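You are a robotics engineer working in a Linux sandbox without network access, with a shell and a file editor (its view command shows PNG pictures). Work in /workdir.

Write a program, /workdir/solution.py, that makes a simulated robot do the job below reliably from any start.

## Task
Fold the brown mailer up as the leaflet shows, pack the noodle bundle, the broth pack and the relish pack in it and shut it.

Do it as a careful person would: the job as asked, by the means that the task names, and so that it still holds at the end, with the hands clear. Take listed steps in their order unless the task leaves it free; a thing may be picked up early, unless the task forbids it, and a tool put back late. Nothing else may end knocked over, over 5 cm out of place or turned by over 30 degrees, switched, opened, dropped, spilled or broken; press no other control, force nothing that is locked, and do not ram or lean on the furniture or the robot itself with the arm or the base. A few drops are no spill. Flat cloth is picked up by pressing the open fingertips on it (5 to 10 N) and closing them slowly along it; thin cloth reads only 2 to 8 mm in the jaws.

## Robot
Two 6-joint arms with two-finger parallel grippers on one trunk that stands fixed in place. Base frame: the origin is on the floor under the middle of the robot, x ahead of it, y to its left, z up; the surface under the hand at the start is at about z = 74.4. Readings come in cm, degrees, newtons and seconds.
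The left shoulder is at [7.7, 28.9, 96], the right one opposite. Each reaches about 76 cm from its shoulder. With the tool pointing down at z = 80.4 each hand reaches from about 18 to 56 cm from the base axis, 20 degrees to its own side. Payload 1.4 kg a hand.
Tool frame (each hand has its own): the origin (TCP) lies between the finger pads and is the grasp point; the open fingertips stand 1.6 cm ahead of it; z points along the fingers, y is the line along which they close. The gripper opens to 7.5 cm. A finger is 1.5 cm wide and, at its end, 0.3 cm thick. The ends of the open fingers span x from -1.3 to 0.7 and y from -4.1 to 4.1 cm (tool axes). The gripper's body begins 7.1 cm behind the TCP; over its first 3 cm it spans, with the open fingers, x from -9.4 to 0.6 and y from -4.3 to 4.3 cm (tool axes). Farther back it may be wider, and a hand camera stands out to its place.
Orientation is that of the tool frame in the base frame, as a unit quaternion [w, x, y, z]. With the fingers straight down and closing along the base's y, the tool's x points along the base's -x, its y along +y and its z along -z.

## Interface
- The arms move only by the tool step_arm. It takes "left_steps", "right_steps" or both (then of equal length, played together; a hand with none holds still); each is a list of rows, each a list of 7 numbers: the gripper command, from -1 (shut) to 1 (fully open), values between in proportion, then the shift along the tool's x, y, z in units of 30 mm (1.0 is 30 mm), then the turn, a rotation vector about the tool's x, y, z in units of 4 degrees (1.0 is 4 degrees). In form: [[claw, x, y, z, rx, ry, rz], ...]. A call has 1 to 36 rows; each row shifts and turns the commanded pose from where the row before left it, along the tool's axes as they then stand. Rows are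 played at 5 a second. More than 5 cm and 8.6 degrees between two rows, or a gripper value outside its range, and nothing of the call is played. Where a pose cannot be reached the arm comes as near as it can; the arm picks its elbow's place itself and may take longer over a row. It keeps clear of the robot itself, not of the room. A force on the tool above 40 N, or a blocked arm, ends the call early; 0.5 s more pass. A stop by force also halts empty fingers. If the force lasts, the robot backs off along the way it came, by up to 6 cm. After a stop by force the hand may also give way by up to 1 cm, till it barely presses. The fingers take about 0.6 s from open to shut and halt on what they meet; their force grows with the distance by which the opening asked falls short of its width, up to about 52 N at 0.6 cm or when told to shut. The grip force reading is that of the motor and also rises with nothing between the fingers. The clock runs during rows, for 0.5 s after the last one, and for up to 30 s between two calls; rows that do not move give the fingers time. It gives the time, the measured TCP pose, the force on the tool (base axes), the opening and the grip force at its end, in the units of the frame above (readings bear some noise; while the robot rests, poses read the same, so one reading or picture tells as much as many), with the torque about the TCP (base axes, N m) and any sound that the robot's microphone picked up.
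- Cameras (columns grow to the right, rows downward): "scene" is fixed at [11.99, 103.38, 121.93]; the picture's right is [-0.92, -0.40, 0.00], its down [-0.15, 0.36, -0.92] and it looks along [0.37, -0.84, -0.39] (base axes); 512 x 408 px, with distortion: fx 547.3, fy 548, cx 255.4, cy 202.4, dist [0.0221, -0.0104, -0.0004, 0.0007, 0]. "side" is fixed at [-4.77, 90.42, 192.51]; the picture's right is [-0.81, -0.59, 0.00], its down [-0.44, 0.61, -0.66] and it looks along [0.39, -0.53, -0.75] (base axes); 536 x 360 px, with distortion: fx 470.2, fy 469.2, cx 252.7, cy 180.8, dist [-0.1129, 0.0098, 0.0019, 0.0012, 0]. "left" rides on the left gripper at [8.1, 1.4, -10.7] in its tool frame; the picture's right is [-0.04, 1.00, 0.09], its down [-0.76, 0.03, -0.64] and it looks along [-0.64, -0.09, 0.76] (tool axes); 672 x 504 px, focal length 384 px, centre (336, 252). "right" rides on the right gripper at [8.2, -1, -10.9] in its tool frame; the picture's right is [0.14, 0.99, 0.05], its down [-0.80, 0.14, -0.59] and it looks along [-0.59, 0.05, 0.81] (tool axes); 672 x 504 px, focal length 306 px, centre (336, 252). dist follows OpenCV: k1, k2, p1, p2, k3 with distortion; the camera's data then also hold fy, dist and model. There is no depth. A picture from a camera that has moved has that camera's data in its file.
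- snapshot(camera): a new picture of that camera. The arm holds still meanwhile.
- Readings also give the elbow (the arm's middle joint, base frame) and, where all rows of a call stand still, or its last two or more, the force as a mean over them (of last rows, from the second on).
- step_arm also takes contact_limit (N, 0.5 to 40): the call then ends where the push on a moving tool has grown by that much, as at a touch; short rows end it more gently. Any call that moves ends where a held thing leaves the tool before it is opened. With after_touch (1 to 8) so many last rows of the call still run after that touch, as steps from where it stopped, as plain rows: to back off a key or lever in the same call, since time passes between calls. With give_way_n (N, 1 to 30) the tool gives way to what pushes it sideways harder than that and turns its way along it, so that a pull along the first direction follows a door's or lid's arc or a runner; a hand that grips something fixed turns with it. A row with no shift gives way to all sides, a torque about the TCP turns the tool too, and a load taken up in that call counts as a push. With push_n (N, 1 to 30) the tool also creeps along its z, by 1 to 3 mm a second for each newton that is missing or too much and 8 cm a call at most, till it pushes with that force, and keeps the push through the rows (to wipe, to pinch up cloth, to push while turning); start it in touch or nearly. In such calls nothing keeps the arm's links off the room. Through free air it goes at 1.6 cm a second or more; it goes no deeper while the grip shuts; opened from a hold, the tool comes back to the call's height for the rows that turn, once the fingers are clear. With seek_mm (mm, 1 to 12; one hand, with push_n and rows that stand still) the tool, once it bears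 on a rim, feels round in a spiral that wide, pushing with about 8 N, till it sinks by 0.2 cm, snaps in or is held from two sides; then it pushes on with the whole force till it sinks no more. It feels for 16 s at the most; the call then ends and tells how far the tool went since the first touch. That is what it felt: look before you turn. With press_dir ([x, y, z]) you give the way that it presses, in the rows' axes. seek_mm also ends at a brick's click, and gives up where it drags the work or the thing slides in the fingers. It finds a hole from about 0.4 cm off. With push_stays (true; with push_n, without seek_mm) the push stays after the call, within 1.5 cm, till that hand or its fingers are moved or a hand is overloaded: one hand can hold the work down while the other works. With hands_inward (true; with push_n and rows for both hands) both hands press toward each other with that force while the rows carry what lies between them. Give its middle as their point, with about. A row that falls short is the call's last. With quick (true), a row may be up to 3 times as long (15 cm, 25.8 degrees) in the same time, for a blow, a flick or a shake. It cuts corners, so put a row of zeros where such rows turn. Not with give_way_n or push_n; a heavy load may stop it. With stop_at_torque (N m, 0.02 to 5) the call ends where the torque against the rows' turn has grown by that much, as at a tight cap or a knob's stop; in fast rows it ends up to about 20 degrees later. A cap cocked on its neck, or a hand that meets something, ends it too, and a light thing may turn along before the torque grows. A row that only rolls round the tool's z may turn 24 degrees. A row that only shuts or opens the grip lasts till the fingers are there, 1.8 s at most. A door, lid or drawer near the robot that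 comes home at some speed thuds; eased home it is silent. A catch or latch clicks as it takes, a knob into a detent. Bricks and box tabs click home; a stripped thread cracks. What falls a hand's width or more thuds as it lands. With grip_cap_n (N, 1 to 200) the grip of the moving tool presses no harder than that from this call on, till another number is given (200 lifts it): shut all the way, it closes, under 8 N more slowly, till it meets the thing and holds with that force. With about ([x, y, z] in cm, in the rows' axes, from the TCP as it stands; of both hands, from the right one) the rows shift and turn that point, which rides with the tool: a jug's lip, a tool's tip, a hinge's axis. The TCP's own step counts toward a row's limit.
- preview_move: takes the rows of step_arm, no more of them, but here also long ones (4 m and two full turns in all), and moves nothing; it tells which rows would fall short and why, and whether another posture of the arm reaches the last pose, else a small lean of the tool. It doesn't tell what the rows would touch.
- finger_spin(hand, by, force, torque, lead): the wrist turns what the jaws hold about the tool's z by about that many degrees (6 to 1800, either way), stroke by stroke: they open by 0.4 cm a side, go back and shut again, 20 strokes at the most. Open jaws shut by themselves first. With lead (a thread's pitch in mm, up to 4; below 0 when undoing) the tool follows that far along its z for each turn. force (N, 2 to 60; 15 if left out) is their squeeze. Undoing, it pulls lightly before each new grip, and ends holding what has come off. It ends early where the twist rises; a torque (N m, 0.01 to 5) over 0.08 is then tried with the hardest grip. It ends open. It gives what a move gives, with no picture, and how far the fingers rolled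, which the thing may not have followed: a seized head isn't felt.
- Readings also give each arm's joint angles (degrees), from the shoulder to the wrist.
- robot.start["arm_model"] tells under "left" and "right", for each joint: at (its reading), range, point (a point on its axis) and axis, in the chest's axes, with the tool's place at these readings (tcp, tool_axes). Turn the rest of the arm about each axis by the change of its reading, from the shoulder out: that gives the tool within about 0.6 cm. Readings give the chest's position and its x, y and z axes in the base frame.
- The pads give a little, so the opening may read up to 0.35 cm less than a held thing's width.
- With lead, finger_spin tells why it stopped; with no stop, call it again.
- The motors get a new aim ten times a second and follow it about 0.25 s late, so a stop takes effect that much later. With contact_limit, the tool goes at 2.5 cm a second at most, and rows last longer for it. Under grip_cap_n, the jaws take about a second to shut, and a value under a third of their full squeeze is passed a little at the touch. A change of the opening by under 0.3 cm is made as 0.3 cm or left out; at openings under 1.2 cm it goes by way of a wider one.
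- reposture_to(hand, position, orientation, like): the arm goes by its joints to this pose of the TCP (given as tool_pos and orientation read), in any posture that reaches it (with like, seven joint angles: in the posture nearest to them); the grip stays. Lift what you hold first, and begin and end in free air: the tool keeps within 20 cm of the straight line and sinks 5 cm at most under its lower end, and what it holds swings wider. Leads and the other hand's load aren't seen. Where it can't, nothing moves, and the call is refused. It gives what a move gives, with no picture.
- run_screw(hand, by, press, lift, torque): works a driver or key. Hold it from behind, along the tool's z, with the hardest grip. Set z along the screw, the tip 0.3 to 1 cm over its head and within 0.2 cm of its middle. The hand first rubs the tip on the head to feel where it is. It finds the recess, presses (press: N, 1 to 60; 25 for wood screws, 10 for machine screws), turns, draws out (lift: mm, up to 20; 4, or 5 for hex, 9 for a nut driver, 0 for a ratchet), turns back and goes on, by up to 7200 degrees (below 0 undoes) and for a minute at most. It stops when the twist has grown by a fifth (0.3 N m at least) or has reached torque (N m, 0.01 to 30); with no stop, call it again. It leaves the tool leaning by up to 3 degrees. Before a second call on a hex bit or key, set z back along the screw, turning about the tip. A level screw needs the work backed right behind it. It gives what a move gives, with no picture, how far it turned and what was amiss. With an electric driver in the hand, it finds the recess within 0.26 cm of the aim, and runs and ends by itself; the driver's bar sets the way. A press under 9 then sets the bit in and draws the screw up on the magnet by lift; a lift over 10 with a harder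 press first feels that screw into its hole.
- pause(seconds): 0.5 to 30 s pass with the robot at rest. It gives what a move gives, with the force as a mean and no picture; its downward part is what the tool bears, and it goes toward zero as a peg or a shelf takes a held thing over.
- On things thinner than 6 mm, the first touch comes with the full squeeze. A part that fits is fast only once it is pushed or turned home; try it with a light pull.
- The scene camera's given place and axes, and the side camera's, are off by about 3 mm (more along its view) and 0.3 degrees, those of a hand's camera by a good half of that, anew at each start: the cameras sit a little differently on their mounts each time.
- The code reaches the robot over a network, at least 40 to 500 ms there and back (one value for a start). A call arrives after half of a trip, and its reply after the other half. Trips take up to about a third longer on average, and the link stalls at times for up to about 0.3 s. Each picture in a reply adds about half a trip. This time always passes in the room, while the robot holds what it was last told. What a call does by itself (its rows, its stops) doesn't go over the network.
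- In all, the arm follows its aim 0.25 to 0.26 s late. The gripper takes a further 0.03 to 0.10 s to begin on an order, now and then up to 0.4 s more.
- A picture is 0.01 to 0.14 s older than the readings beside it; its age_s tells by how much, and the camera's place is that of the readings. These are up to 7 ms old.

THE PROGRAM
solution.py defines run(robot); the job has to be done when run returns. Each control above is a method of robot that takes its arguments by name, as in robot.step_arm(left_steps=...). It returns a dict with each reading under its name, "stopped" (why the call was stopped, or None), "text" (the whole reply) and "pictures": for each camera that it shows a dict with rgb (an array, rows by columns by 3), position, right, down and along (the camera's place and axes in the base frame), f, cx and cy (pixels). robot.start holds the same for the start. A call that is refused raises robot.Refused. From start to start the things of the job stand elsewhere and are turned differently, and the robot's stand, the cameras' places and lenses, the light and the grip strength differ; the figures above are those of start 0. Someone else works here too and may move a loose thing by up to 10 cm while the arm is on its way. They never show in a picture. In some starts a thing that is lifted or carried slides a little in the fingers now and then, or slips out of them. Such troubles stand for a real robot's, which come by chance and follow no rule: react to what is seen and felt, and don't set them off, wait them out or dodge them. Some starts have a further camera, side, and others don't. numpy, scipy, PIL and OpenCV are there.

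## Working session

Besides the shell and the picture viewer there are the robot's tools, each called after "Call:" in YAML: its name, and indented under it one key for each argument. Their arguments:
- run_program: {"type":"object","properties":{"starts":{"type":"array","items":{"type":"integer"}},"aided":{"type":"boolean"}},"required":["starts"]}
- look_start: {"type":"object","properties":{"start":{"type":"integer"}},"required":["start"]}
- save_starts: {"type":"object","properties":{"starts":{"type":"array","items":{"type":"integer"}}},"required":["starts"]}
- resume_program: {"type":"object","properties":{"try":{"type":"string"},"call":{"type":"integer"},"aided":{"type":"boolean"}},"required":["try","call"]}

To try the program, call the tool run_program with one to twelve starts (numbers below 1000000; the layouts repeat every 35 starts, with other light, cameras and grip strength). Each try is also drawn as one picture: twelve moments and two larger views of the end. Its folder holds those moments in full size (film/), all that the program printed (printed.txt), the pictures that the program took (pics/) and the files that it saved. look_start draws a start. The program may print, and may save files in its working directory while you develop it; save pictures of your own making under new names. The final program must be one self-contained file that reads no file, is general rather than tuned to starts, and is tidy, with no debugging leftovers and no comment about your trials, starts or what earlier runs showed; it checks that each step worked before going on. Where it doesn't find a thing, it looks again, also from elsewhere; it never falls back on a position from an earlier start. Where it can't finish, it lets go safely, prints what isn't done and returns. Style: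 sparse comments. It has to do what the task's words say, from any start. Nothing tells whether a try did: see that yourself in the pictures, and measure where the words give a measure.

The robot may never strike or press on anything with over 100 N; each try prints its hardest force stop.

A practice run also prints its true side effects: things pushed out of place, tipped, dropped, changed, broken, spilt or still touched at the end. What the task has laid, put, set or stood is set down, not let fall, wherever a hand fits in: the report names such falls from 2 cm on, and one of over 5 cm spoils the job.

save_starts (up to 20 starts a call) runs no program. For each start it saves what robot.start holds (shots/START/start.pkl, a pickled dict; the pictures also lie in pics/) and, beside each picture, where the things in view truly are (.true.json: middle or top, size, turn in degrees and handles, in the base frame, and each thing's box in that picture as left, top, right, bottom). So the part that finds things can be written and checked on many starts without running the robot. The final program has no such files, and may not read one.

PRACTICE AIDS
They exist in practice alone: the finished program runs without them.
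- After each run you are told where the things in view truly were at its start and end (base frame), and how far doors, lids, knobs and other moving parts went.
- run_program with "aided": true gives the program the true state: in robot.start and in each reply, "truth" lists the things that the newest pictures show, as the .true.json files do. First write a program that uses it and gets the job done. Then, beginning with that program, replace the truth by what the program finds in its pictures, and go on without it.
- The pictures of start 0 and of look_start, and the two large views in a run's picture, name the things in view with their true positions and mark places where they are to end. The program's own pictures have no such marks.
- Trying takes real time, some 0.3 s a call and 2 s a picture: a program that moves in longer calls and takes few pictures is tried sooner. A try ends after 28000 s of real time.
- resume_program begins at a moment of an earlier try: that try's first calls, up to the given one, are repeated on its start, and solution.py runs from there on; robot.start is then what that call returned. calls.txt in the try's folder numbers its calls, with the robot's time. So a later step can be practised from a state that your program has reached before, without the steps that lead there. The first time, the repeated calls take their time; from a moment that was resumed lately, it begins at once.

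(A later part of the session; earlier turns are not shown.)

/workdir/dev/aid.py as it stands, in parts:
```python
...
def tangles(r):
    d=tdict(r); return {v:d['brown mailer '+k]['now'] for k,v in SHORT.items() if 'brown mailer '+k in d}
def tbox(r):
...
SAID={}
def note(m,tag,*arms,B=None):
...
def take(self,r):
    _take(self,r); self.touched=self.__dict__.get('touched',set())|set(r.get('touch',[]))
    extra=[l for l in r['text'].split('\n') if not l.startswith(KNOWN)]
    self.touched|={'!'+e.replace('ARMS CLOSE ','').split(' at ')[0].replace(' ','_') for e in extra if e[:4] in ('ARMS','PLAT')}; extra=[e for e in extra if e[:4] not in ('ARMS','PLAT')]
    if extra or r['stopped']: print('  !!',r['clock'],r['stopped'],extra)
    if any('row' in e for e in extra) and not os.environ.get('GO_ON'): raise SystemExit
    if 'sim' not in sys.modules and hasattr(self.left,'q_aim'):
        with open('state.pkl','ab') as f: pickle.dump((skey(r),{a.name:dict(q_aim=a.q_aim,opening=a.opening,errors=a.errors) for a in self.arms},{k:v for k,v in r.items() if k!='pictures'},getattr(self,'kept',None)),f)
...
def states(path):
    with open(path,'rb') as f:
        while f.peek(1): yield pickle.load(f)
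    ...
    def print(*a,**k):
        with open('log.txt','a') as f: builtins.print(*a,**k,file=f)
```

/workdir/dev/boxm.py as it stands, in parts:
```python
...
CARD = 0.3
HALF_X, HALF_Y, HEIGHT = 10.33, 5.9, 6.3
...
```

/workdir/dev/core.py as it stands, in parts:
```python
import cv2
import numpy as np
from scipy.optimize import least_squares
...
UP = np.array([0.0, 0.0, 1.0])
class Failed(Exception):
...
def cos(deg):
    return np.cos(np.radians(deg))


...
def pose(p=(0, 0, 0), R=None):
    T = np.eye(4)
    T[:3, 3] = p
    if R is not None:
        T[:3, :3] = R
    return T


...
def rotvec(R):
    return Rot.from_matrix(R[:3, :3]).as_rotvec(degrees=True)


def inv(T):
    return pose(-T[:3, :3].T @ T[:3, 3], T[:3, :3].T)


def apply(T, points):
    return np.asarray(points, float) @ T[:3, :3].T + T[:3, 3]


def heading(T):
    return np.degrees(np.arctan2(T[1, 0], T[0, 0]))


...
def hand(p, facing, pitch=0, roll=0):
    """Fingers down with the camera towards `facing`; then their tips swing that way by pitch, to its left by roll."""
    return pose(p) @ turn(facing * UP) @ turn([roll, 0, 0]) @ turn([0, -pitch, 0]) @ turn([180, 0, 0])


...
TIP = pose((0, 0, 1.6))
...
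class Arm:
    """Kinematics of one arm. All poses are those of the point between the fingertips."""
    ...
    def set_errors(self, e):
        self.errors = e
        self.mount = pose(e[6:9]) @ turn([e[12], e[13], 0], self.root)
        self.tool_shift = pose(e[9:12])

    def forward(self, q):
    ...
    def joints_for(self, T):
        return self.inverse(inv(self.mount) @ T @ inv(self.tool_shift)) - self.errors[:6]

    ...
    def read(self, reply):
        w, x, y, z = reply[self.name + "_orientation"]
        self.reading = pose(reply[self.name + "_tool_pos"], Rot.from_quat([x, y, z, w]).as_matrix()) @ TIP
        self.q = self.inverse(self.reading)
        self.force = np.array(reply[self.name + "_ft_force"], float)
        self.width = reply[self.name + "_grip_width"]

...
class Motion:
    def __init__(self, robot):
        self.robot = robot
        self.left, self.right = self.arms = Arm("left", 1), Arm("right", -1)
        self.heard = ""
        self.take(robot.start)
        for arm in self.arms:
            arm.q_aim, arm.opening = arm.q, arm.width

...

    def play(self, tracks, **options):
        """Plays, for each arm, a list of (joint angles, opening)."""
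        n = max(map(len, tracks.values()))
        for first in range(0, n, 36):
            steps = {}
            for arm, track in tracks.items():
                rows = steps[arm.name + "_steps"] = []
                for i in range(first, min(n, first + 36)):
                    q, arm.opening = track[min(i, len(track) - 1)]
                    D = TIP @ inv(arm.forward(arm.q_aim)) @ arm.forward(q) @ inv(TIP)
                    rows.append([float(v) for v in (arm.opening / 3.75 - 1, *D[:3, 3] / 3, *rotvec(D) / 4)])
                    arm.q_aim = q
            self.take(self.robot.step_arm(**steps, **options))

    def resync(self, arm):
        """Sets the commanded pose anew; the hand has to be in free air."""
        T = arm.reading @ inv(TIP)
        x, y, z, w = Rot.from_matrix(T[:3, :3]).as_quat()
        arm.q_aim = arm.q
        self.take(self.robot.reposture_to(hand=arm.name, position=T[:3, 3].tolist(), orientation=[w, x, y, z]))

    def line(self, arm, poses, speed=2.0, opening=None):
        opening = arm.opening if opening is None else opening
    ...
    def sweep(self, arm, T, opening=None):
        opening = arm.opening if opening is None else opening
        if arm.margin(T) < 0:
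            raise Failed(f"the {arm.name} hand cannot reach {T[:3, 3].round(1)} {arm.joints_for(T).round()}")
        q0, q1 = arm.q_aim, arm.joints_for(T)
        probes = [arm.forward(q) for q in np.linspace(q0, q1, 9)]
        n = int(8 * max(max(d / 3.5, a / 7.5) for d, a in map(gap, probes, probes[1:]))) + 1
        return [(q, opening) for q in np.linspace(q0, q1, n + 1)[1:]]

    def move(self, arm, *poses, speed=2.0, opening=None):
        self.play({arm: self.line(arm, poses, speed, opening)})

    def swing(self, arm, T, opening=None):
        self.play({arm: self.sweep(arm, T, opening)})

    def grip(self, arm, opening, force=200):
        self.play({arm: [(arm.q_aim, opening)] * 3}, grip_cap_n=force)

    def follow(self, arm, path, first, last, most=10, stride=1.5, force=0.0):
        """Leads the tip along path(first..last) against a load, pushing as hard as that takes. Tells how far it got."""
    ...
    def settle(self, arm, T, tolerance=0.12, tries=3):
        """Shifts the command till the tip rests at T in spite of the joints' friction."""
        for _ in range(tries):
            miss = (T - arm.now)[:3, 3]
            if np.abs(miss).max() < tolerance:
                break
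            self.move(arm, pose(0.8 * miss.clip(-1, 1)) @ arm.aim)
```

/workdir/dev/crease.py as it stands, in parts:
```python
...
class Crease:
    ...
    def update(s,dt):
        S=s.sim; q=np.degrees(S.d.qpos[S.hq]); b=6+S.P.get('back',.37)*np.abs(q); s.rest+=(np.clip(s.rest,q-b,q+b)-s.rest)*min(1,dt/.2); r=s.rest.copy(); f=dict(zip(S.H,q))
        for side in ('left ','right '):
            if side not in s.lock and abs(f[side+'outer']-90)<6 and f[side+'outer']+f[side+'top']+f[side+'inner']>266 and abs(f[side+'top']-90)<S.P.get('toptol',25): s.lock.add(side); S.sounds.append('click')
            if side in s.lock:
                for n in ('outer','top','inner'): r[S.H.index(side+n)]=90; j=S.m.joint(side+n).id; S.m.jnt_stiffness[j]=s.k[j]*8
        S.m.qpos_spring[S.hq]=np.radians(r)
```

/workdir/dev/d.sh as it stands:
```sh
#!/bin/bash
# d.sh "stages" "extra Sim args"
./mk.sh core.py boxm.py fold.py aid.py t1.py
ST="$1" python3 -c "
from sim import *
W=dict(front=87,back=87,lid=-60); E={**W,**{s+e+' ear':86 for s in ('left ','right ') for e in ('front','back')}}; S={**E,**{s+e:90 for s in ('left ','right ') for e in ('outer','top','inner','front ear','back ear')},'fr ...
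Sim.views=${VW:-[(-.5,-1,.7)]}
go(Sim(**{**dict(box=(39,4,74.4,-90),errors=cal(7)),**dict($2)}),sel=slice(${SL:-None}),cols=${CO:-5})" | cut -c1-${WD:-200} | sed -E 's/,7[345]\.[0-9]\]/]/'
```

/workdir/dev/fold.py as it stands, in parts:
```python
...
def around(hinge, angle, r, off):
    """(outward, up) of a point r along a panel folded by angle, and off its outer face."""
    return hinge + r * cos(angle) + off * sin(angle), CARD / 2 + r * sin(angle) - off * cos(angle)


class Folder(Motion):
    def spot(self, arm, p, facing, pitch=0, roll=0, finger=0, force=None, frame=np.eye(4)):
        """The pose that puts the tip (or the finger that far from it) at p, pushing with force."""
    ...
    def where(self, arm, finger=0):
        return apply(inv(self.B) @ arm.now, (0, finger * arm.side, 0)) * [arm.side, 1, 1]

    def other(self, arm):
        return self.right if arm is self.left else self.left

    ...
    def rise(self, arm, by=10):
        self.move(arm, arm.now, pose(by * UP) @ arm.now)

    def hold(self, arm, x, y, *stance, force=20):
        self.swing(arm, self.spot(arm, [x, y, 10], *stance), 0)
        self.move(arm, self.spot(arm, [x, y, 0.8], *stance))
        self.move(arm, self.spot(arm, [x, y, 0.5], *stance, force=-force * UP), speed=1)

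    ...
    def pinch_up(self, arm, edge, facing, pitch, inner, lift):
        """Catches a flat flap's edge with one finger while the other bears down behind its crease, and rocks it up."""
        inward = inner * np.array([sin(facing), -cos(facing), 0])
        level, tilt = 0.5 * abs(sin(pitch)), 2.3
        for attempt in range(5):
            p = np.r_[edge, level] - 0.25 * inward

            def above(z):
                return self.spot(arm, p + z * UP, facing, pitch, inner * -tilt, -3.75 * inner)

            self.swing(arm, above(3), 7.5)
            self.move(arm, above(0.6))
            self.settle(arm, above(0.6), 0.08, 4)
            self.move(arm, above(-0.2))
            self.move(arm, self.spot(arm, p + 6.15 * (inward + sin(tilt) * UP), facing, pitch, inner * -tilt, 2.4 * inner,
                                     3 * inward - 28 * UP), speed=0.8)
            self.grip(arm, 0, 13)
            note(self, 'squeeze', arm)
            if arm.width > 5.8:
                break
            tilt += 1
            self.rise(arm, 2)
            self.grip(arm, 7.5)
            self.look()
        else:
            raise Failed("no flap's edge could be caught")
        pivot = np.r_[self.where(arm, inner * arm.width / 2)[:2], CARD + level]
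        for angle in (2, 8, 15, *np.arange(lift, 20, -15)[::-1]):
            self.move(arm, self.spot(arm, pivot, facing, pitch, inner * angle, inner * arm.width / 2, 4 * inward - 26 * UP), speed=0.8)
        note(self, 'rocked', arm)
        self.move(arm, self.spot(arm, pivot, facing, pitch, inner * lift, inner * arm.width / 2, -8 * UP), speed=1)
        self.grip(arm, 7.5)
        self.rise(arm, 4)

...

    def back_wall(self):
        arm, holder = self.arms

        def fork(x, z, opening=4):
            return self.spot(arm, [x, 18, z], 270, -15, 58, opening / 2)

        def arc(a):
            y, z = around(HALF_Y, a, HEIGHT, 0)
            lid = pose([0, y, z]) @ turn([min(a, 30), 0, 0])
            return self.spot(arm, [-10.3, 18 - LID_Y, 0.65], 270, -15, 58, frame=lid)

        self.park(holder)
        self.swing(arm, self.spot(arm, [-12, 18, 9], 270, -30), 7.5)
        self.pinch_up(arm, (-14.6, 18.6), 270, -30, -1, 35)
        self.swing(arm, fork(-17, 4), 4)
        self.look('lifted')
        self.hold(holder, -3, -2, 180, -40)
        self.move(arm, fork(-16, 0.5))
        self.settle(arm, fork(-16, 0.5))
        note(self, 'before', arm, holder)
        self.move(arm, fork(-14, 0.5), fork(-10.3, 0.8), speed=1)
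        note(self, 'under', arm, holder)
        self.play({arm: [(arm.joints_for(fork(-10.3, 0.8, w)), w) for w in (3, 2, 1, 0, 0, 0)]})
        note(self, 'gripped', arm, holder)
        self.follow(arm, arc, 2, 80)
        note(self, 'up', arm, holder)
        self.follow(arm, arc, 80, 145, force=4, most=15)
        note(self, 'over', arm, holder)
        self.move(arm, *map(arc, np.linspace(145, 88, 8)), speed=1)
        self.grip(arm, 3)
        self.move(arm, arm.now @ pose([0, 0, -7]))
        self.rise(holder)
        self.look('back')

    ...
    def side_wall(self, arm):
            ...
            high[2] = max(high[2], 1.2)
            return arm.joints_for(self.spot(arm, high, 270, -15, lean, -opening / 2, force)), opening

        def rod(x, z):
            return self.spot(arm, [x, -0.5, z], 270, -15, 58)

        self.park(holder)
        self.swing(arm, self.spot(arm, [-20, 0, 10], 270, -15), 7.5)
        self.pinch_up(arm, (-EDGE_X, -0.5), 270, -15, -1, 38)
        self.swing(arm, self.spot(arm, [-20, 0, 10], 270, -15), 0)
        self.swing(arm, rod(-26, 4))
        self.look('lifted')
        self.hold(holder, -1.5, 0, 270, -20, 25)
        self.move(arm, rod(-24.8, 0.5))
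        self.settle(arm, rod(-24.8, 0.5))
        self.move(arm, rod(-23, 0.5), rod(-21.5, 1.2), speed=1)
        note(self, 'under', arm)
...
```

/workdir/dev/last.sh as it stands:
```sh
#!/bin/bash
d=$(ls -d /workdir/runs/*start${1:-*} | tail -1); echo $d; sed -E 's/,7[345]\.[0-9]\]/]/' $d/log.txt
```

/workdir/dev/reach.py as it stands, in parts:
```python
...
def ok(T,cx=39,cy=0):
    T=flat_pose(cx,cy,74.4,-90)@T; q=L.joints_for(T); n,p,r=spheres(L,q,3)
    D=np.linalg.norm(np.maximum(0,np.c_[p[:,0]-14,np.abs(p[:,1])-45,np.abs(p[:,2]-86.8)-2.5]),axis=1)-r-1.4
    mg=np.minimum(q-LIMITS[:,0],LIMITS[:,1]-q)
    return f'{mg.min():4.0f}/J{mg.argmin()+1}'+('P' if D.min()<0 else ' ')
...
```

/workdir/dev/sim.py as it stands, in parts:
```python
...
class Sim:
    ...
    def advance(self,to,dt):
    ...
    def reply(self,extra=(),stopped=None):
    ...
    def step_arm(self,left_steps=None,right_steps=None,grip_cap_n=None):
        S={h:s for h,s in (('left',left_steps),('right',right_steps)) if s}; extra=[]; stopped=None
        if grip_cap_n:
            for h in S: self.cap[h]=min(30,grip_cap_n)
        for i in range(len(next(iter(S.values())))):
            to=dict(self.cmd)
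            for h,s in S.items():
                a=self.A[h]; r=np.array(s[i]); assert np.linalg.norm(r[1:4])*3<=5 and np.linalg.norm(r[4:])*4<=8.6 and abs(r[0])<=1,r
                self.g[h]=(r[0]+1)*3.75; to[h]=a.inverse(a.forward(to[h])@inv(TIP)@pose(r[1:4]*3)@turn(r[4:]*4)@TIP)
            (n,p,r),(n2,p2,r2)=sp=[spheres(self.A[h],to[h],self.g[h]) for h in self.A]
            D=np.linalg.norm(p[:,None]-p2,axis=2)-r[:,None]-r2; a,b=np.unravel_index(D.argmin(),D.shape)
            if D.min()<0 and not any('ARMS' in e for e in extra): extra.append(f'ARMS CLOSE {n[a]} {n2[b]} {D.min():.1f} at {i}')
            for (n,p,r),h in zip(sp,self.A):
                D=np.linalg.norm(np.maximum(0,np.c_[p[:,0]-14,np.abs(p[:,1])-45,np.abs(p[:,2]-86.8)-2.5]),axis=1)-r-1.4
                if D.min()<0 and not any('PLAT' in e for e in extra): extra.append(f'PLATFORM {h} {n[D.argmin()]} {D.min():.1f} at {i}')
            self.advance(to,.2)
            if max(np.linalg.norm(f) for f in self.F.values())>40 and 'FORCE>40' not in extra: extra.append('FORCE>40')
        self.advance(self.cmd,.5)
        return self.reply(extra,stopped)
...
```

Call:
run_program:
  starts: [7]
  aided: true

```text
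start 7: the program ran to its end; ended at 301 s after 148 calls; force stops 0; side effects: none; picture: runs/023_start7/film.png
truly, at the start (base frame, cm): brown mailer middle [38.1, 10.5, 75.0], turned -102.0 degrees; noodle bundle middle [30.3, -18.6, 75.7], turned -50.0 degrees; brown mailer inside top [38.5, 10.4, 75.1], turned -102.0 degrees; broth pack middle [52.0, 48.5, 75.6], turned 17.0 degrees; relish pack middle [38.9, -39.1, 75.6], turned -151.0 degrees; brown mailer right inner wall middle [33.7, -9.5, 75.0], turned to 0.0 degrees (shut 90.0, open 0.0); brown mailer right wall top middle [34.5, -6.1, 75.0], turned to 0.0 degrees (shut 90.0, open 0.0); brown mailer right outer wall middle [35.2, -2.7, 75.0], turned to -0.0 degrees (shut 90.0, open 0.0); brown mailer right front ear middle [26.7, 0.0, 75.0], turned to -0.0 degrees (shut 90.0, open 0.0); brown mailer right back ear middle [44.1, -3.8, 75.0], turned to 0.0 degrees (shut 90.0, open 0.0); brown mailer front wall middle [29.3, 12.4, 75.0], turned to 0.0 degrees (shut 90.0, open 0.0); brown mailer left front ear middle [32.1, 24.7, 75.0], turned to -0.0 degrees (shut 90.0, open 0.0); brown mailer left outer wall middle [41.0, 23.6, 75.0], turned to -0.0 degrees (shut 90.0, open 0.0); brown mailer right lid wing middle [53.2, -4.7, 75.0], turned to 0.0 degrees (shut 90.0, open 0.0); brown mailer left wall top middle [41.7, 27.0, 75.0], turned to 0.0 degrees (shut 90.0, open 0.0); brown mailer back wall middle [47.0, 8.5, 75.0], turned to -0.0 degrees (shut 90.0, open 0.0)
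truly, at the end (base frame, cm): brown mailer middle [41.2, 5.8, 75.0], turned -96.0 degrees; noodle bundle middle [30.3, -18.6, 75.7], turned -50.0 degrees; brown mailer inside top [41.6, 5.8, 75.1], turned -96.0 degrees; broth pack middle [52.0, 48.5, 75.6], turned 17.0 degrees; relish pack middle [38.9, -39.1, 75.6], turned -151.0 degrees; brown mailer left inner wall middle [43.5, 26.0, 75.8], turned to 16.1 degrees (shut 90.0, open 0.0); brown mailer left wall top middle [43.1, 22.7, 75.0], turned to -0.1 degrees (shut 90.0, open 0.0); brown mailer left outer wall middle [42.7, 19.2, 75.0], turned to 0.0 degrees (shut 90.0, open 0.0); brown mailer left front ear middle [35.5, 19.1, 77.8], turned to 16.5 degrees (shut 90.0, open 0.0); brown mailer left back ear middle [51.4, 17.3, 75.0], turned to 0.1 degrees (shut 90.0, open 0.0); brown mailer front wall middle [33.4, 6.7, 77.5], turned to 52.5 degrees (shut 90.0, open 0.0); brown mailer left lid wing middle [60.4, 15.2, 75.0], turned to 0.0 degrees (shut 90.0, open 0.0); brown mailer back wall middle [50.2, 4.8, 75.0], turned to -0.0 degrees (shut 90.0, open 0.0); brown mailer right inner wall middle [38.8, -14.5, 75.0], turned to -0.0 degrees (shut 90.0, open 0.0); brown mailer right wall top middle [39.2, -11.1, 75.0], turned to 0.1 degrees (shut 90.0, open 0.0); brown mailer lid middle [59.0, 3.8, 75.0], turned to 0.0 degrees (shut 90.0, open 0.0)
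truly, parts that move: brown mailer right inner wall turns from 90 (shut) to 0 (open) degrees: 0 at the start, 0 to 0 on the way, -0 at the end; brown mailer right wall top turns from 90 (shut) to 0 (open) degrees: 0 at the start, 0 to 0.1 on the way, 0.1 at the end; brown mailer right outer wall turns from 90 (shut) to 0 (open) degrees: -0 at the start, -0 to 0.1 on the way, 0 at the end; brown mailer right front ear turns from 90 (shut) to 0 (open) degrees: -0 at the start, -6.6 to 141.9 on the way, 72 at the end; brown mailer right back ear turns from 90 (shut) to 0 (open) degrees: 0 at the start, 0 to 0.1 on the way, 0.1 at the end; brown mailer front wall turns from 90 (shut) to 0 (open) degrees: 0 at the start, 0 to 129.6 on the way, 52.5 at the end; brown mailer left front ear turns from 90 (shut) to 0 (open) degrees: -0 at the start, -0 to 31.2 on the way, 16.5 at the end; brown mailer left outer wall turns from 90 (shut) to 0 (open) degrees: -0 at the start, -0.1 to 0.1 on the way, 0 at the end
```

```bash
cd /workdir/dev; ./last.sh
```

```text
/workdir/runs/023_start7
look t2 box[38.1,10.5]-102/0
slid t12 box[39.4,5.6]-92/0 |l [-11.3 -0.9 0. ] F[0 0 1] |r [14.8 0.9 0.6] F[-1 -3 8]
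slid t15 box[39.4,5.5]-92/0
squeeze t32 box[39.3,5.5]-92/0 |l [-4. -8.8 -0.7] F[ 0 -3 26] w7.09/10
rocked t42 box[39.7,5.5]-92/0 F14 |l [-4.1 -6.9 0.3] F[ 0 0 22] w2.27/0
lifted t50 box[39.9,5.5]-92/0
over t75 box[40.9,5.5]-96/0 F130 |l [-4.5 -2.9 4.1] F[ 0 -1 4] |r [2.5 3.5 0.1] F[ 3 -1 23]
front t80 box[40.9,5.5]-96/0 F68
squeeze t105 box[40.9,5.7]-96/0 |l [-10.5 17.5 -1.4] F[-2 1 27] w6.82/10
rocked t113 box[40.9,5.9]-96/0 |l [-6.5 18.1 -0.6] F[-4 2 25]
lifted t124 box[40.7,5.9]-96/0
before t138 box[40.7,5.9]-96/0 |l [-15.1 18.1 2.3] F[-2 0 2] |r [ 4.1 -2.3 0.1] F[ 2 -3 25]
under t140 box[40.9,5.7]-97/0 |l [-10.6 18.1 2.5] F[-2 3 1] |r [ 4.1 -2.3 0. ] F[ 1 -1 22]
gripped t142 box[40.9,5.7]-97/0 |l [-10.9 17.6 1. ] F[ 0 -1 0] |r [ 4.1 -2.3 0. ] F[ 5 -1 26]
up t152 box[40.9,5.7]-97/0 |l [-10.6 11. 9.5] F[0 2 0] |r [ 4.1 -2.3 0. ] F[ 4 -1 25]
over t158 box[40.9,5.7]-97/0 |l [-10.5 4.7 7.1] F[0 0 0] |r [ 4.1 -2.3 0. ] F[ 3 -2 25]
back t167 box[40.9,5.7]-97/0
half t189 box[40.9,5.7]-97/0 LFe17 |l [-11.3 -1.6 2.1] F[-1 -1 0]
over t194 box[40.9,5.7]-97/0 |l [-6.6 -3.7 2. ] F[-1 3 0]
ear t197 box[40.9,5.7]-97/0
half t207 box[40.9,5.7]-97/0 |l [-11.3 1.8 1.9] F[ 0 2 -1]
over t212 box[40.9,5.7]-97/0 |l [-6.6 3.9 2.4] F[ 0 -1 -1]
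ear t215 box[40.9,5.7]-97/0
half t240 box[41.1,6.2]-97/0 F59 RFe85 |r [11.8 -1.7 2.3] F[ 0 -1 0]
over t246 box[41.1,6.2]-97/0 F46 RFe142 |r [ 7.1 -3.9 1.9] F[0 1 0]
ear t249 box[41.1,6.2]-97/0 F52 RFe72
half t260 box[41.1,6.1]-97/0 |r [11.3 1.7 1.9] F[0 1 0]
over t264 box[41.1,6.1]-97/0 |r [6.6 3.7 2.3] F[1 0 1]
ear t267 box[41.1,6.1]-97/0
squeeze t290 box[41.1,6.3]-97/0 |l [-19.7 -1.2 -0.7] F[-2 0 27] w6.98/8
rocked t298 box[41.2,6.3]-97/0 Lt3 Li40 |l [-18.7 -0.7 1.5] F[-5 0 24] w6.19/12
  !! 300.8 stopped in row 6 (left hand): the held thing left the tool; the commanded pose is now the measured one ['stopped in row 6 (left hand): the held thing left the tool; the commanded pose is now the measured one']
```

```bash
cd /workdir/dev; cat > st.py <<'EOF'
"""st.py RUN t0 t1 [l|r]: per-call readings of a real run"""
import sys; sys.modules['sim']=sys
exec(open('core.py').read()+open('aid.py').read())
import glob
d=sorted(glob.glob(f'/workdir/runs/{sys.argv[1]}*'))[-1]; t0,t1=map(float,sys.argv[2:4]); A=[a for a in (Arm('left',1),Arm('right',-1)) if a.name[0] in (sys.argv[4:]or['l'])[0]]
for i,(k,S,r,kept) in enumerate(states(d+'/state.pkl')):
    if t0<=r['clock']<=t1:
        try: B=tbox(r)
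        except KeyError: pass
        s=f"{i+1} t{r['clock']:.1f} {B[:2,3]}{heading(B):.0f} "+' '.join(f'{k}{v:.1f}' for k,v in tangles(r).items() if abs(v-SAID.get(k,0))>=.3 and not SAID.update({k:v}))
        for a in A:
            a.__dict__.update(S[a.name]); a.set_errors(a.errors); a.read(r); N=inv(B)@a.now; w=a.width
            s+=f" | {apply(N,[0,-w/2,0])} {apply(N,[0,w/2,0])} roll{np.degrees(np.arcsin(N[2,1])):.1f} pit{np.degrees(np.arcsin(N[2,0])):.1f} w{w:.2f}/{r[a.name+'_grasp_force']:.0f} F{(B[:3,:3].T@a.force).round().astype(int)}"
        print(' '.join(s.split()))
EOF
python3 st.py 023 18 47; echo; python3 st.py 023 92 116; echo; python3 st.py 023 278 302; sed -n 10,14p ../runs/023_start7/calls.txt
```

```text
7 t20.6 [39.4 5.5]-92 | [ -4.01 -12.47 3.24] [-4.12 -4.97 3.54] roll2.3 pit-0.1 w7.51/0 F[-1 -1 1]
8 t21.9 [39.4 5.5]-92 | [ -3.95 -12.37 0.82] [-4.01 -4.86 1.13] roll2.3 pit-0.4 w7.51/0 F[1 0 1]
9 t22.9 [39.4 5.5]-92 | [ -3.95 -12.38 0.67] [-4.02 -4.88 0.98] roll2.4 pit-0.2 w7.51/0 F[0 1 0]
10 t24.0 [39.4 5.5]-92 | [ -3.99 -12.41 -0.01] [-4.05 -4.9 0.28] roll2.3 pit-0.3 w7.51/0 F[0 1 1]
11 t26.2 [39.4 5.5]-92 | [ -4.04 -12.68 -0.79] [-4.07 -5.22 -0.56] roll1.8 pit-0.6 w7.47/0 F[ 0 -4 27]
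12 t32.5 [39.3 5.5]-92 | [ -4.03 -12.34 -0.77] [-4.06 -5.25 -0.54] roll1.9 pit-0.5 w7.09/10 F[ 0 -3 26]
13 t33.8 [39.3 5.5]-92 F3.6 | [ -4.1 -12.26 -0.35] [-4.13 -5.19 -0.51] roll-1.3 pit0.6 w7.07/8 F[ 0 -6 23]
14 t35.8 [39.3 5.5]-92 F10.1 | [ -4.14 -12.12 0.35] [-4.18 -5.13 -0.49] roll-6.9 pit0.7 w7.04/15 F[ 0 -6 25]
15 t37.2 [39.3 5.5]-92 F18.7 | [ -4.17 -11.87 1.26] [-4.2 -5.1 -0.44] roll-14.1 pit0.6 w6.98/11 F[ 0 -6 25]
16 t41.6 [39.7 5.5]-92 F14.5 | [-4.11 -7.84 0.86] [-4.04 -5.9 -0.32] roll-31.3 pit-0.9 w2.27/0 F[ 0 0 22]
17 t43.6 [39.6 5.4]-92 | [-4.04 -6.11 0.07] [-4.04 -6.11 0.07] roll-33.8 pit-0.4 w0.00/36 F[ 0 -2 6]
18 t45.5 [39.9 5.5]-92 | [ -3.86 -11.62 4.72] [-4.09 -5.93 -0.03] roll-39.9 pit1.1 w7.42/0 F[ 1 -2 9]

42 t92.0 [40.9 5.5]-96 | [-7.25 18.71 1.15] [-14.74 18.79 0.89] roll-2.0 pit-30.2 w7.49/0 F[0 0 1]
43 t93.1 [40.9 5.5]-96 | [-7.33 18.63 0.65] [-14.81 18.71 0.39] roll-2.0 pit-29.9 w7.49/0 F[-1 -1 -1]
44 t99.2 [40.9 5.5]-96 | [-7.08 17.47 -1.35] [-14.55 17.61 -1.53] roll-1.4 pit-27.7 w7.47/0 F[-2 -1 27]
45 t105.4 [40.9 5.7]-96 | [-7.13 17.45 -1.32] [-13.94 17.6 -1.52] roll-1.7 pit-27.7 w6.82/10 F[-2 1 27]
46 t106.9 [40.9 5.7]-96 Lw3.6 | [-6.89 17.63 -0.7 ] [-13.69 17.75 -0.59] roll0.9 pit-30.2 w6.80/10 F[-3 1 23]
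47 t108.7 [40.9 5.7]-96 Lw0.3 | [-6.91 17.62 -0.66] [-12.06 17.71 -0.11] roll6.1 pit-30.3 w5.18/0 F[-3 3 21]
48 t110.9 [40.9 5.8]-96 | [-6.89 17.68 -0.61] [-8.2 17.73 -0.34] roll11.7 pit-30.1 w1.33/0 F[-1 0 23]
49 t113.4 [40.9 5.9]-96 | [-6.47 18.07 -0.62] [-6.47 18.07 -0.62] roll31.8 pit-26.1 w0.00/40 F[-4 2 25]

138 t278.8 [41.1 6.1]-97 F52.3 LFe16.5 | [-16.3 -0.57 0.94] [-23.8 -0.58 0.68] roll-2.0 pit-15.1 w7.51/0 F[0 0 1]
139 t279.9 [41.1 6.1]-97 | [-16.25 -0.56 0.97] [-23.76 -0.57 0.7 ] roll-2.1 pit-15.2 w7.51/0 F[ 0 -1 0]
140 t280.9 [41.1 6.1]-97 | [-16.35 -0.61 0.25] [-23.85 -0.63 -0.02] roll-2.1 pit-14.9 w7.51/0 F[ 0 -1 0]
141 t284.1 [41.1 6.1]-97 Lt0.3 | [-16.23 -1.08 -0.5 ] [-23.72 -1.07 -0.69] roll-1.5 pit-13.9 w7.49/0 F[-1 0 27]
142 t290.4 [41.1 6.3]-97 | [-16.25 -1.17 -0.6 ] [-23.23 -1.16 -0.8 ] roll-1.6 pit-13.7 w6.98/8 F[-2 0 27]
143 t292.2 [41.1 6.3]-97 Lt1.9 Li1.5 | [-16.13 -1.12 -0.43] [-23.08 -1.11 -0.29] roll1.2 pit-14.7 w6.95/14 F[-5 1 25]
144 t293.5 [41.1 6.3]-97 Lt4.6 Li5.3 | [-16.02 -1.07 -0.39] [-22.9 -1.04 0.42] roll6.7 pit-15.0 w6.93/14 F[-3 0 25]
145 t294.9 [41.1 6.3]-97 Lt8.4 Li9.6 | [-15.96 -1.03 -0.36] [-22.65 -0.99 1.27] roll13.7 pit-14.9 w6.88/10 F[-4 1 23]
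146 t296.8 [41.2 6.3]-97 Lt12.3 Li14.4 | [-16.01 -0.8 -0.32] [-22.24 -0.77 2.16] roll21.7 pit-14.5 w6.70/9 F[-4 0 25]
147 t298.5 [41.2 6.3]-97 Lt2.7 Li39.9 | [-16.26 -0.67 -0.31] [-21.21 -0.69 3.4 ] roll36.8 pit-12.8 w6.19/12 F[-5 0 24]
10 24.0 s step_arm
11 26.2 s step_arm
12 32.5 s step_arm
13 33.8 s step_arm
14 35.8 s step_arm
```

```bash
cd /workdir/dev; python3 - <<'EOF'
from reach import *
for cx in (35,37,39):
  for cy in (0,4,8,12):
    print(cx,cy,[ok(hand([-8,18.2,0],270,pitch,-28)@pose([0,3.3,0]),cx,cy) for pitch in (-5,-10,-15,-20,-25)])
EOF
python3 st.py 023 58 81 lr | cut -c1-230
```

```text
35 0 [' -25/J3 ', ' -16/J3 ', '  -7/J3 ', '  21/J3 ', '  37/J4 ']
35 4 [' -15/J3 ', '  -6/J3 ', '  22/J4 ', '  35/J4 ', '  47/J4 ']
35 8 ['  -7/J3 ', '  18/J4 ', '  32/J4 ', '  44/J4 ', '  54/J5 ']
35 12 ['  13/J4 ', '  28/J4 ', '  40/J4 ', '  51/J4 ', '  55/J5 ']
37 0 [' -34/J3 ', ' -24/J3 ', ' -14/J3 ', '  -5/J3 ', '  26/J3 ']
37 4 [' -24/J3 ', ' -14/J3 ', '  -4/J3 ', '  27/J3 ', '  42/J3 ']
37 8 [' -15/J3 ', '  -6/J3 ', '  25/J3 ', '  39/J4 ', '  51/J4 ']
37 12 ['  -8/J3 ', '  19/J3 ', '  35/J4 ', '  47/J4 ', '  55/J5 ']
39 0 [' -42/J3 ', ' -32/J3 ', ' -22/J3 ', ' -12/J3 ', '  -3/J3 ']
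39 4 [' -32/J3 ', ' -22/J3 ', ' -12/J3 ', '  -3/J3 ', '  31/J3 ']
39 8 [' -24/J3 ', ' -14/J3 ', '  -4/J3 ', '  29/J3 ', '  44/J3 ']
39 12 [' -17/J3 ', '  -7/J3 ', '  23/J3 ', '  41/J3 ', '  53/J3 ']
23 t59.5 [39.9 5.5]-92 F14.5 | [ -5.07 -14.39 6.99] [ -5.07 -14.39 6.99] roll9.9 pit-24.5 w0.00/42 F[1 1 0] | [2.42 3.66 0.17] [2.42 3.66 0.17] roll0.8 pit-38.2 w0.00/41 F[ 2 -1 23]
24 t61.6 [39.9 5.5]-92 F14.1 | [ -5.35 -12.22 0.49] [ -5.35 -12.22 0.49] roll6.8 pit-24.6 w0.00/42 F[ 1 -4 0] | [2.44 3.67 0.18] [2.44 3.67 0.18] roll0.8 pit-38.3 w0.00/41 F[ 2 -2 23]
25 t62.9 [39.9 5.5]-92 F23.8 | [ -5.34 -11.89 1.56] [ -5.34 -11.89 1.56] roll6.0 pit-24.6 w0.00/42 F[ 3 -2 -2] | [2.45 3.67 0.17] [2.45 3.67 0.17] roll0.8 pit-38.2 w0.00/41 F[ 1 -2 24]
26 t64.1 [39.9 5.5]-92 F27.2 | [ -5.39 -11.64 1.92] [ -5.39 -11.64 1.92] roll6.3 pit-24.6 w0.00/42 F[ 0 -5 0] | [2.45 3.67 0.17] [2.45 3.67 0.17] roll0.8 pit-38.2 w0.00/41 F[ 3 -1 24]
27 t65.4 [39.9 5.5]-92 F31.7 | [ -5.42 -11.32 2.35] [ -5.42 -11.32 2.35] roll6.1 pit-24.5 w0.00/42 F[ 1 -4 -2] | [2.44 3.68 0.17] [2.44 3.68 0.17] roll0.8 pit-38.2 w0.00/42 F[ 3 -1 23]
28 t66.7 [40.2 5.5]-94 F34.3 | [ -5.41 -11.11 2.67] [ -5.41 -11.11 2.67] roll7.1 pit-23.9 w0.00/42 F[ 0 -5 -1] | [2.43 3.59 0.14] [2.43 3.59 0.14] roll0.5 pit-38.0 w0.00/41 F[ 2 -1 24]
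29 t67.9 [40.5 5.5]-95 F39.5 | [ -5.33 -10.73 3.16] [ -5.33 -10.73 3.16] roll8.2 pit-23.2 w0.00/43 F[-2 -6 -1] | [2.45 3.55 0.12] [2.45 3.55 0.12] roll0.3 pit-38.0 w0.00/41 F[ 3 -1 23]
30 t69.2 [40.9 5.5]-96 F46.2 | [ -5.29 -10.14 3.85] [ -5.29 -10.14 3.85] roll9.5 pit-22.8 w0.00/42 F[-1 -5 1] | [2.54 3.47 0.1 ] [2.54 3.47 0.1 ] roll-0.1 pit-37.7 w0.00/41 F[ 1 -1 22]
31 t70.5 [40.9 5.5]-96 F68.5 | [-5.24 -8.14 5.09] [-5.24 -8.14 5.09] roll11.2 pit-23.3 w0.00/42 F[-3 -6 6] | [2.54 3.47 0.1 ] [2.54 3.47 0.1 ] roll-0.1 pit-37.7 w0.00/41 F[ 3 -1 23]
32 t71.9 [40.9 5.5]-96 F101.6 | [-4.88 -4.92 5.47] [-4.88 -4.92 5.47] roll27.5 pit-22.3 w0.00/42 F[-1 -3 0] | [2.52 3.47 0.1 ] [2.52 3.47 0.1 ] roll-0.1 pit-37.7 w0.00/42 F[ 2 -1 24]
33 t73.6 [40.9 5.5]-96 F125.0 | [-4.53 -3.16 4.4 ] [-4.53 -3.16 4.4 ] roll32.0 pit-21.7 w0.00/42 F[ 0 -4 3] | [2.52 3.47 0.1 ] [2.52 3.47 0.1 ] roll-0.1 pit-37.7 w0.00/42 F[ 3 1 22]
34 t74.7 [40.9 5.5]-96 F129.6 | [-4.54 -2.85 4.1 ] [-4.54 -2.85 4.1 ] roll32.4 pit-21.5 w0.00/42 F[ 0 -1 4] | [2.52 3.47 0.11] [2.52 3.47 0.11] roll-0.1 pit-37.7 w0.00/41 F[ 3 -1 23]
35 t76.8 [40.9 5.5]-96 F67.6 | [-4.59 -9.44 8.68] [-4.59 -9.44 8.68] roll9.6 pit-24.0 w0.00/42 F[ 0 0 -1] | [2.52 3.46 0.1 ] [2.52 3.46 0.1 ] roll-0.1 pit-37.7 w0.00/40 F[ 3 0 25]
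36 t80.1 [40.9 5.5]-96 | [-4.6 -9.44 8.68] [-4.6 -9.44 8.68] roll9.6 pit-24.0 w0.00/43 F[0 0 0] | [2.65 3.32 9.59] [2.65 3.32 9.59] roll0.4 pit-37.8 w0.00/41 F[1 0 0]
```

View /workdir/runs/023_start7/film.png

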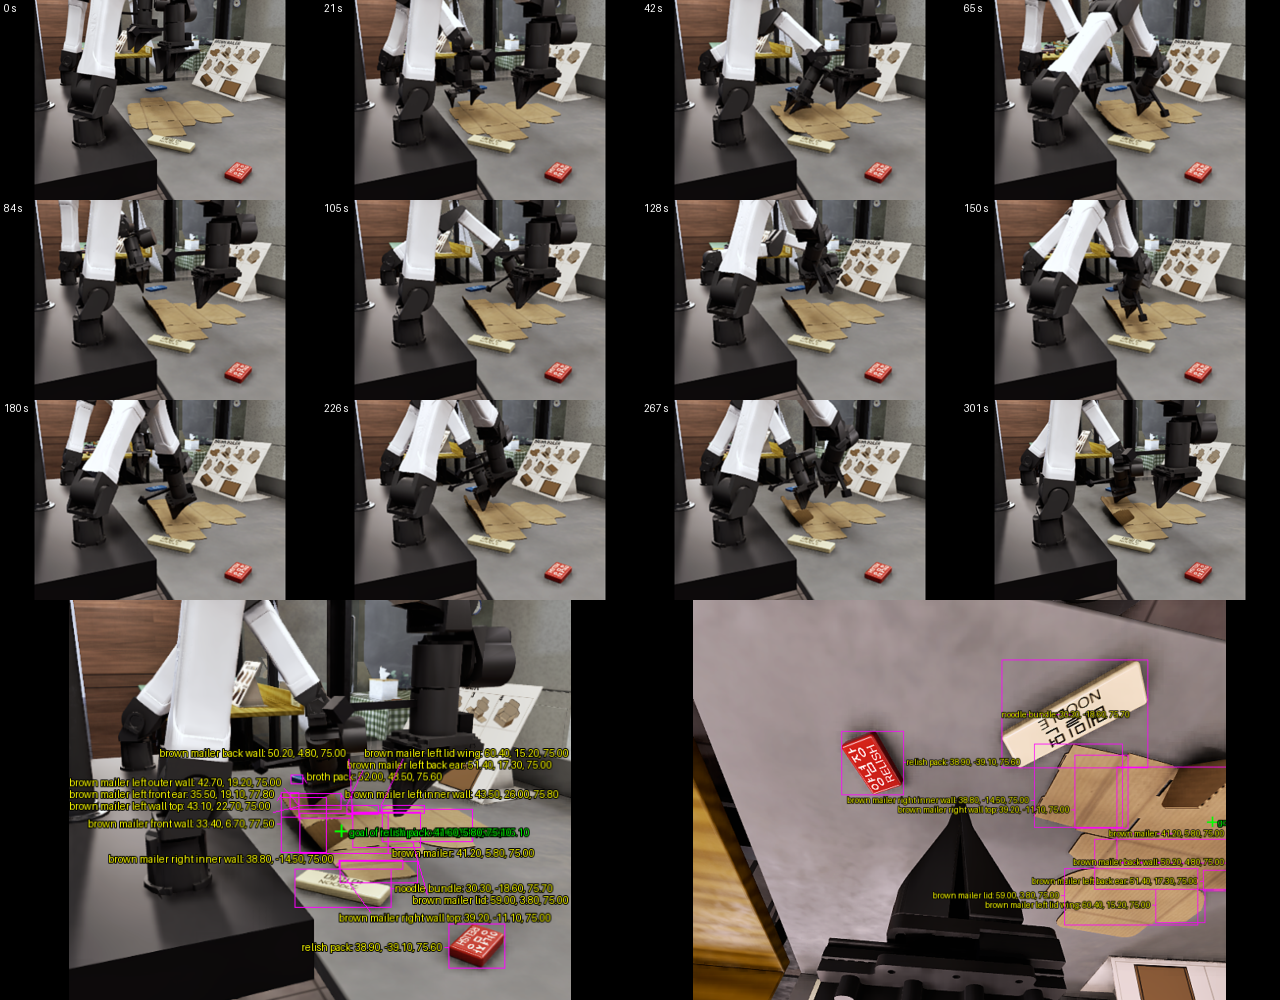

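```bash
cd /workdir/dev; python3 - <<'EOF'
s=open('core.py').read()
a=s.index("    def play(self"); b=s.index("    def resync(")
s=s[:a]+'''    def play(self, tracks, **options):
        """Plays, for each arm, a list of (joint angles, opening). Tells whether it was played to its end."""
        n = max(map(len, tracks.values()))
        for first in range(0, n, 36):
            steps = {}
            for arm, track in tracks.items():
                rows = steps[arm.name + "_steps"] = []
                for i in range(first, min(n, first + 36)):
                    q, arm.opening = track[min(i, len(track) - 1)]
                    D = TIP @ inv(arm.forward(arm.q_aim)) @ arm.forward(q) @ inv(TIP)
                    rows.append([float(v) for v in (arm.opening / 3.75 - 1, *D[:3, 3] / 3, *rotvec(D) / 4)])
                    arm.q_aim = q
            self.take(self.robot.step_arm(**steps, **options))
            if self.reply["stopped"] or re.search(r"\\brow \\d", self.reply["text"]):
                for arm in tracks:
                    arm.q_aim, arm.synced = arm.q, False
                if "left the tool" not in self.reply["text"]:
                    raise Failed(self.reply["stopped"] or "a move fell short")
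                return False
        return True

'''+s[b:]
s=s.replace("import cv2\n","import re\n\nimport cv2\n",1).replace("arm.q_aim, arm.opening = arm.q, arm.width","arm.q_aim, arm.opening, arm.synced = arm.q, min(arm.width, 7.5), True")
s=s.replace("        arm.q_aim = arm.q\n        self.take(self.robot.rep","        arm.q_aim, arm.synced = arm.q, True\n        self.take(self.robot.rep")
s=s.replace("        self.play({arm: self.line(arm, poses, speed, opening)})","        return self.play({arm: self.line(arm, poses, speed, opening)})")
s=s.replace("        self.play({arm: self.sweep(arm, T, opening)})","        return self.play({arm: self.sweep(arm, T, opening)})")
s=s.replace("        q0, q1 = arm.q_aim, arm.joints_for(T)","        if not arm.synced:\n            self.resync(arm)\n        q0, q1 = arm.q_aim, arm.joints_for(T)")
s=s.replace("[(arm.q_aim, opening)] * 3, ","[(arm.q_aim, opening)], ").replace("[(arm.q_aim, opening)] * 3}","[(arm.q_aim, opening)]}")
open('core.py','w').write(s)
s=open('aid.py').read().replace("    if any('row' in e for e in extra) and not os.environ.get('GO_ON'): raise SystemExit\n","").replace("print('  !!',r['clock'],r['stopped'],extra)","print('  !!',round(r['clock']),*extra)"); open('aid.py','w').write(s)
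s=open('sim.py').read().replace("            self.advance(to,.2)\n","            self.advance(to,.2 if any(np.abs(s[i][1:]).max()>1e-6 for s in S.values()) else .9)\n"); open('sim.py','w').write(s)
s=open('fold.py').read()
a=s.index("        pivot = np.r_[self.where"); b=s.index("    def back_wall")
s=s[:a]+'''        finger = inner * arm.width / 2
        pivot = np.r_[self.where(arm, finger)[:2], CARD + level]

        def rocked(angle, force):
            return self.spot(arm, pivot, facing, pitch, inner * angle, finger, force)

        self.move(arm, *[rocked(angle, 4 * inward - 26 * UP) for angle in np.linspace(2, lift, 5)], speed=0.8)
        note(self, 'rocked', arm)
        self.move(arm, arm.now @ pose([0, 0, -1]), arm.now @ pose([0, 0, -6]), opening=7.5)

    def front_wall(self, arm, over=147):
        holder = self.other(arm)

        def stance(y, z, lean=3):
            return self.spot(arm, [-3.5, -y, z], 180, -30, -lean)

        def arc(a):
            if a > 90:
                return stance(*around(HALF_Y, a, 5, 0.4), min(a - 80, 30))
            y, z = around(HALF_Y, a, HEIGHT - 0.8 * cos(a), 0)
            return stance(y + 0.4, max(z - 1.3, 0.5), max(3, a / 9))

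        self.pinch_up(arm, (-4, -12.2), 180, 0, 1, 33)
        self.swing(arm, stance(14, 7), 0)
        self.look('lifted')
        self.hold(holder, -3, 3.8, 170, -40)
        self.move(arm, stance(13.5, 0.5))
        self.settle(arm, stance(13.5, 0.5), 0.2)
        self.move(arm, arc(15), speed=1)
        self.follow(arm, arc, 18, over)
        note(self, 'over', arm, holder)
        self.move(arm, *map(arc, np.linspace(over, 92, 5)), stance(9, 6), stance(9, 10), speed=1.5)
        self.rise(holder)
        self.look('front')

'''+s[b:]
s=s.replace("""    def back_wall(self):
        arm, holder = self.arms""","""    def back_wall(self, arm, over=150):
        holder = self.other(arm)""").replace("[-12, 18, 9], 270, -30)","[-12, 18, 9], 270, -25)").replace("(-14.6, 18.6), 270, -30, -1, 35)","(-14.6, 18.6), 270, -15, -1, 27)").replace("80, 145, force","80, over, force").replace("linspace(145, 88","linspace(over, 88").replace("270, -15, -1, 38)","270, -10, -1, 36)").replace("self.swing(arm, above(3), 7.5)","self.swing(arm, above(2.5), 7.5)")
open('fold.py','w').write(s)
EOF
sed -i 's/box=(39,4,74.4,-90)/box=(37.5,10,74.4,-90)/' d.sh
./d.sh "front_wall(L) back_wall(L) ears(L) ears(R) side_wall(L) side_wall(R)" | grep -v '^half\|^squ\|^under\|^before'; printf '7\nslide_blank(flat_pose(37.3,10,m.B[2,3],-88)) park(L,R) front_wall(L) back_wall(L)' > cfg.txt
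```

```text
look t1 box[37.5,10.0]-90/0
rocked t14 box[37.5,10.0]-90/0 F36 |l [-4.1 -8.4 1.4] F[ 0 -5 25] w6.23/0 L:base L:front
lifted t18 box[37.8,10.0]-90/0 F16 L:base L:front
over t42 box[38.0,9.9]-91/0 F142 LFe-16 RFe-16 |l [-3.6 -2.5 3.2] F[-1 -8 9] |r [ 4.1 2.8 -1.3] F[ 1 0 20] !PLATFORM_left_W_-0.1 L:front R:base
front t47 box[38.0,9.9]-91/0 F83 LFe-4 RFe-4 L:front R:base
rocked t66 box[37.8,9.4]-91/0 Lw29 |l [-11.6 17.4 -0.3] F[-5 1 20] w4.97/0 L:left wing L:lid
lifted t71 box[37.5,9.2]-92/0 Lw13 L:left wing L:lid
gripped t85 box[37.5,9.2]-92/0 Lw32 |l [-10.5 18.1 1. ] F[-1 0 0] w0.29/0 |r [ 4.4 -3. -1.1] F[ 0 -1 19] L:left wing R:base
up t96 box[37.4,9.1]-91/0 B72 lid-39 |l [-10.5 11.9 9.9] F[-3 4 0] w0.28/0 |r [ 4.3 -2.9 -1.1] F[ 1 -1 20] L:left wing R:base
over t104 box[37.2,9.1]-90/0 B138 LBe-8 RBe-8 lid-109 Lw30 |l [-10.3 5.1 7.2] F[-7 1 12] w0.27/0 |r [ 4.3 -2.9 -1.1] F[ 1 -1 21] L:left wing R:base
back t113 box[37.1,9.1]-90/0 F82 B77 LBe-0 RBe-0 lid-66 Lw15 L:left wing R(5):front R:base
over t135 box[37.2,9.0]-90/0 F84 LFe151 |l [-7.3 -4.4 1.9] F[-3 1 1] L:left front ear R:base
ear t138 box[37.2,9.0]-90/0 F83 LFe90 L:left front ear R:base
over t150 box[37.2,9.0]-90/0 B77 LFe89 LBe150 |l [-7.4 4.5 2.3] F[-3 -1 1] L:left back ear R:base
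ear t153 box[37.2,9.0]-90/0 LBe89 L:left back ear R:base
over t177 box[37.2,9.0]-90/0 F83 LFe84 RFe148 |r [ 7.1 -4.1 1.9] F[2 1 0] L(5):left front ear L:base R:right front ear
ear t180 box[37.2,9.1]-90/0 RFe88 L(5):left front ear L:base R:right front ear
over t192 box[37.2,9.1]-90/0 B70 RBe143 |r [6.9 3.8 2. ] F[ 2 -1 -1] L:base R:right back ear
ear t194 box[37.2,9.1]-90/0 B76 RFe87 RBe85 L:base R:right back ear
rocked t212 box[37.2,9.1]-90/0 Lt-1 Li40 |l [-19.7 -0.8 1.5] F[-6 0 22] w5.63/0 L:left inner L:left outer L:left top
lifted t218 box[37.0,8.2]-88/0 Lt-0 Li19 L:left back ear L:left inner L:left top
roll t233 box[36.7,7.9]-86/0 B78 Lo37 Lt21 Li33 lid-65 |l [-17.2 0. 6.5] F[-1 -1 0] L:left inner R:base
roll t235 box[36.4,7.5]-84/0 Lo71 Lt43 Li41 |l [-9.8 0.7 5.8] F[-1 -1 1] L:left inner L:left outer R:base
roll t237 box[36.1,7.3]-83/0 B80 LBe101 Lo78 Lt50 Li59 |l [-9.2 0.7 4.8] F[-3 -2 5] L:left inner L:left outer R:base
roll t239 box[36.0,7.3]-82/0 B87 LFe91 LBe111 Lo90 Lt27 Li93 |l [-8.7 0.7 4.6] F[-6 -3 10] w3.88/0 L:left inner L:left outer R:base
roll t241 box[35.7,7.2]-81/0 B81 LBe92 Lt65 Li110 |l [-9.7 1.1 3.8] F[-6 -4 9] w1.25/0 L:left inner L:left outer R:base
  !! 243 sound: click
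shut t243 box[35.7,7.2]-81/0 F85 B84 LFe90 LBe90 Lt90 Li90 |l [-9.8 1.2 3.7] F[-3 -6 9] w1.13/0 L:left inner L:left outer R:base
side t249 box[35.7,6.6]-81/0 L:left inner L:left outer R:base
rocked t264 box[35.7,6.6]-81/0 Rt-1 Ri38 Rw-4 |r [19.8 -1.2 1. ] F[ 6 1 22] w5.61/0 R:right inner R:right outer R:right top R:right wing
lifted t270 box[35.4,7.5]-83/0 Rt-0 Ri18 Rw-0 R:right back ear R:right inner R:right top R:right wing
  !! 277 FORCE>40
  !! 279 FORCE>40
  !! 281 FORCE>40
  !! 283 FORCE>40
roll t283 box[34.4,9.2]-75/0 Ro33 Rt16 Ri29 |r [18.6 -2.3 6.6] F[ 1 -1 0] L:base L:lid R:right inner
  !! 285 FORCE>40
roll t285 box[34.1,9.2]-76/0 Ro49 Rt52 Ri50 lid-64 |r [11. -1.2 5.5] F[ 0 2 -1] L:base L:lid R:right inner R:right outer
  !! 287 FORCE>40
roll t287 box[34.0,9.1]-77/0 F86 B84 RFe101 RBe109 Ro62 Rt44 Ri74 lid-66 |r [10. -1.3 4.8] F[ 3 -2 3] w5.46/0 L:base L:lid R:right inner R:right outer
roll t289 box[34.2,9.1]-78/0 F85 B87 RFe88 RBe130 Ro74 Rt34 Ri81 |r [ 9.2 -1.3 5. ] F[ 5 -7 9] w5.10/0 L:base L:lid R:right inner R:right outer
roll t291 box[34.3,9.2]-78/0 B90 RFe89 RBe138 Ro84 Rt22 Ri90 |r [ 8.7 -1.2 5.3] F[ 6 -9 9] w4.74/0 L:base L:lid R:right inner R:right outer R:right top
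shut t292 box[34.2,9.1]-79/0 RBe133 Ro85 lid-65 |r [ 8.8 -1.1 5.4] F[ 4 -4 10] w4.32/0 L:base L:lid R:right inner R:right outer R:right top
side t299 box[33.7,9.2]-82/0 B85 RFe87 RBe85 Ro48 Rt23 Ri58 L:base L:lid R:right inner R:right outer R:right top
```

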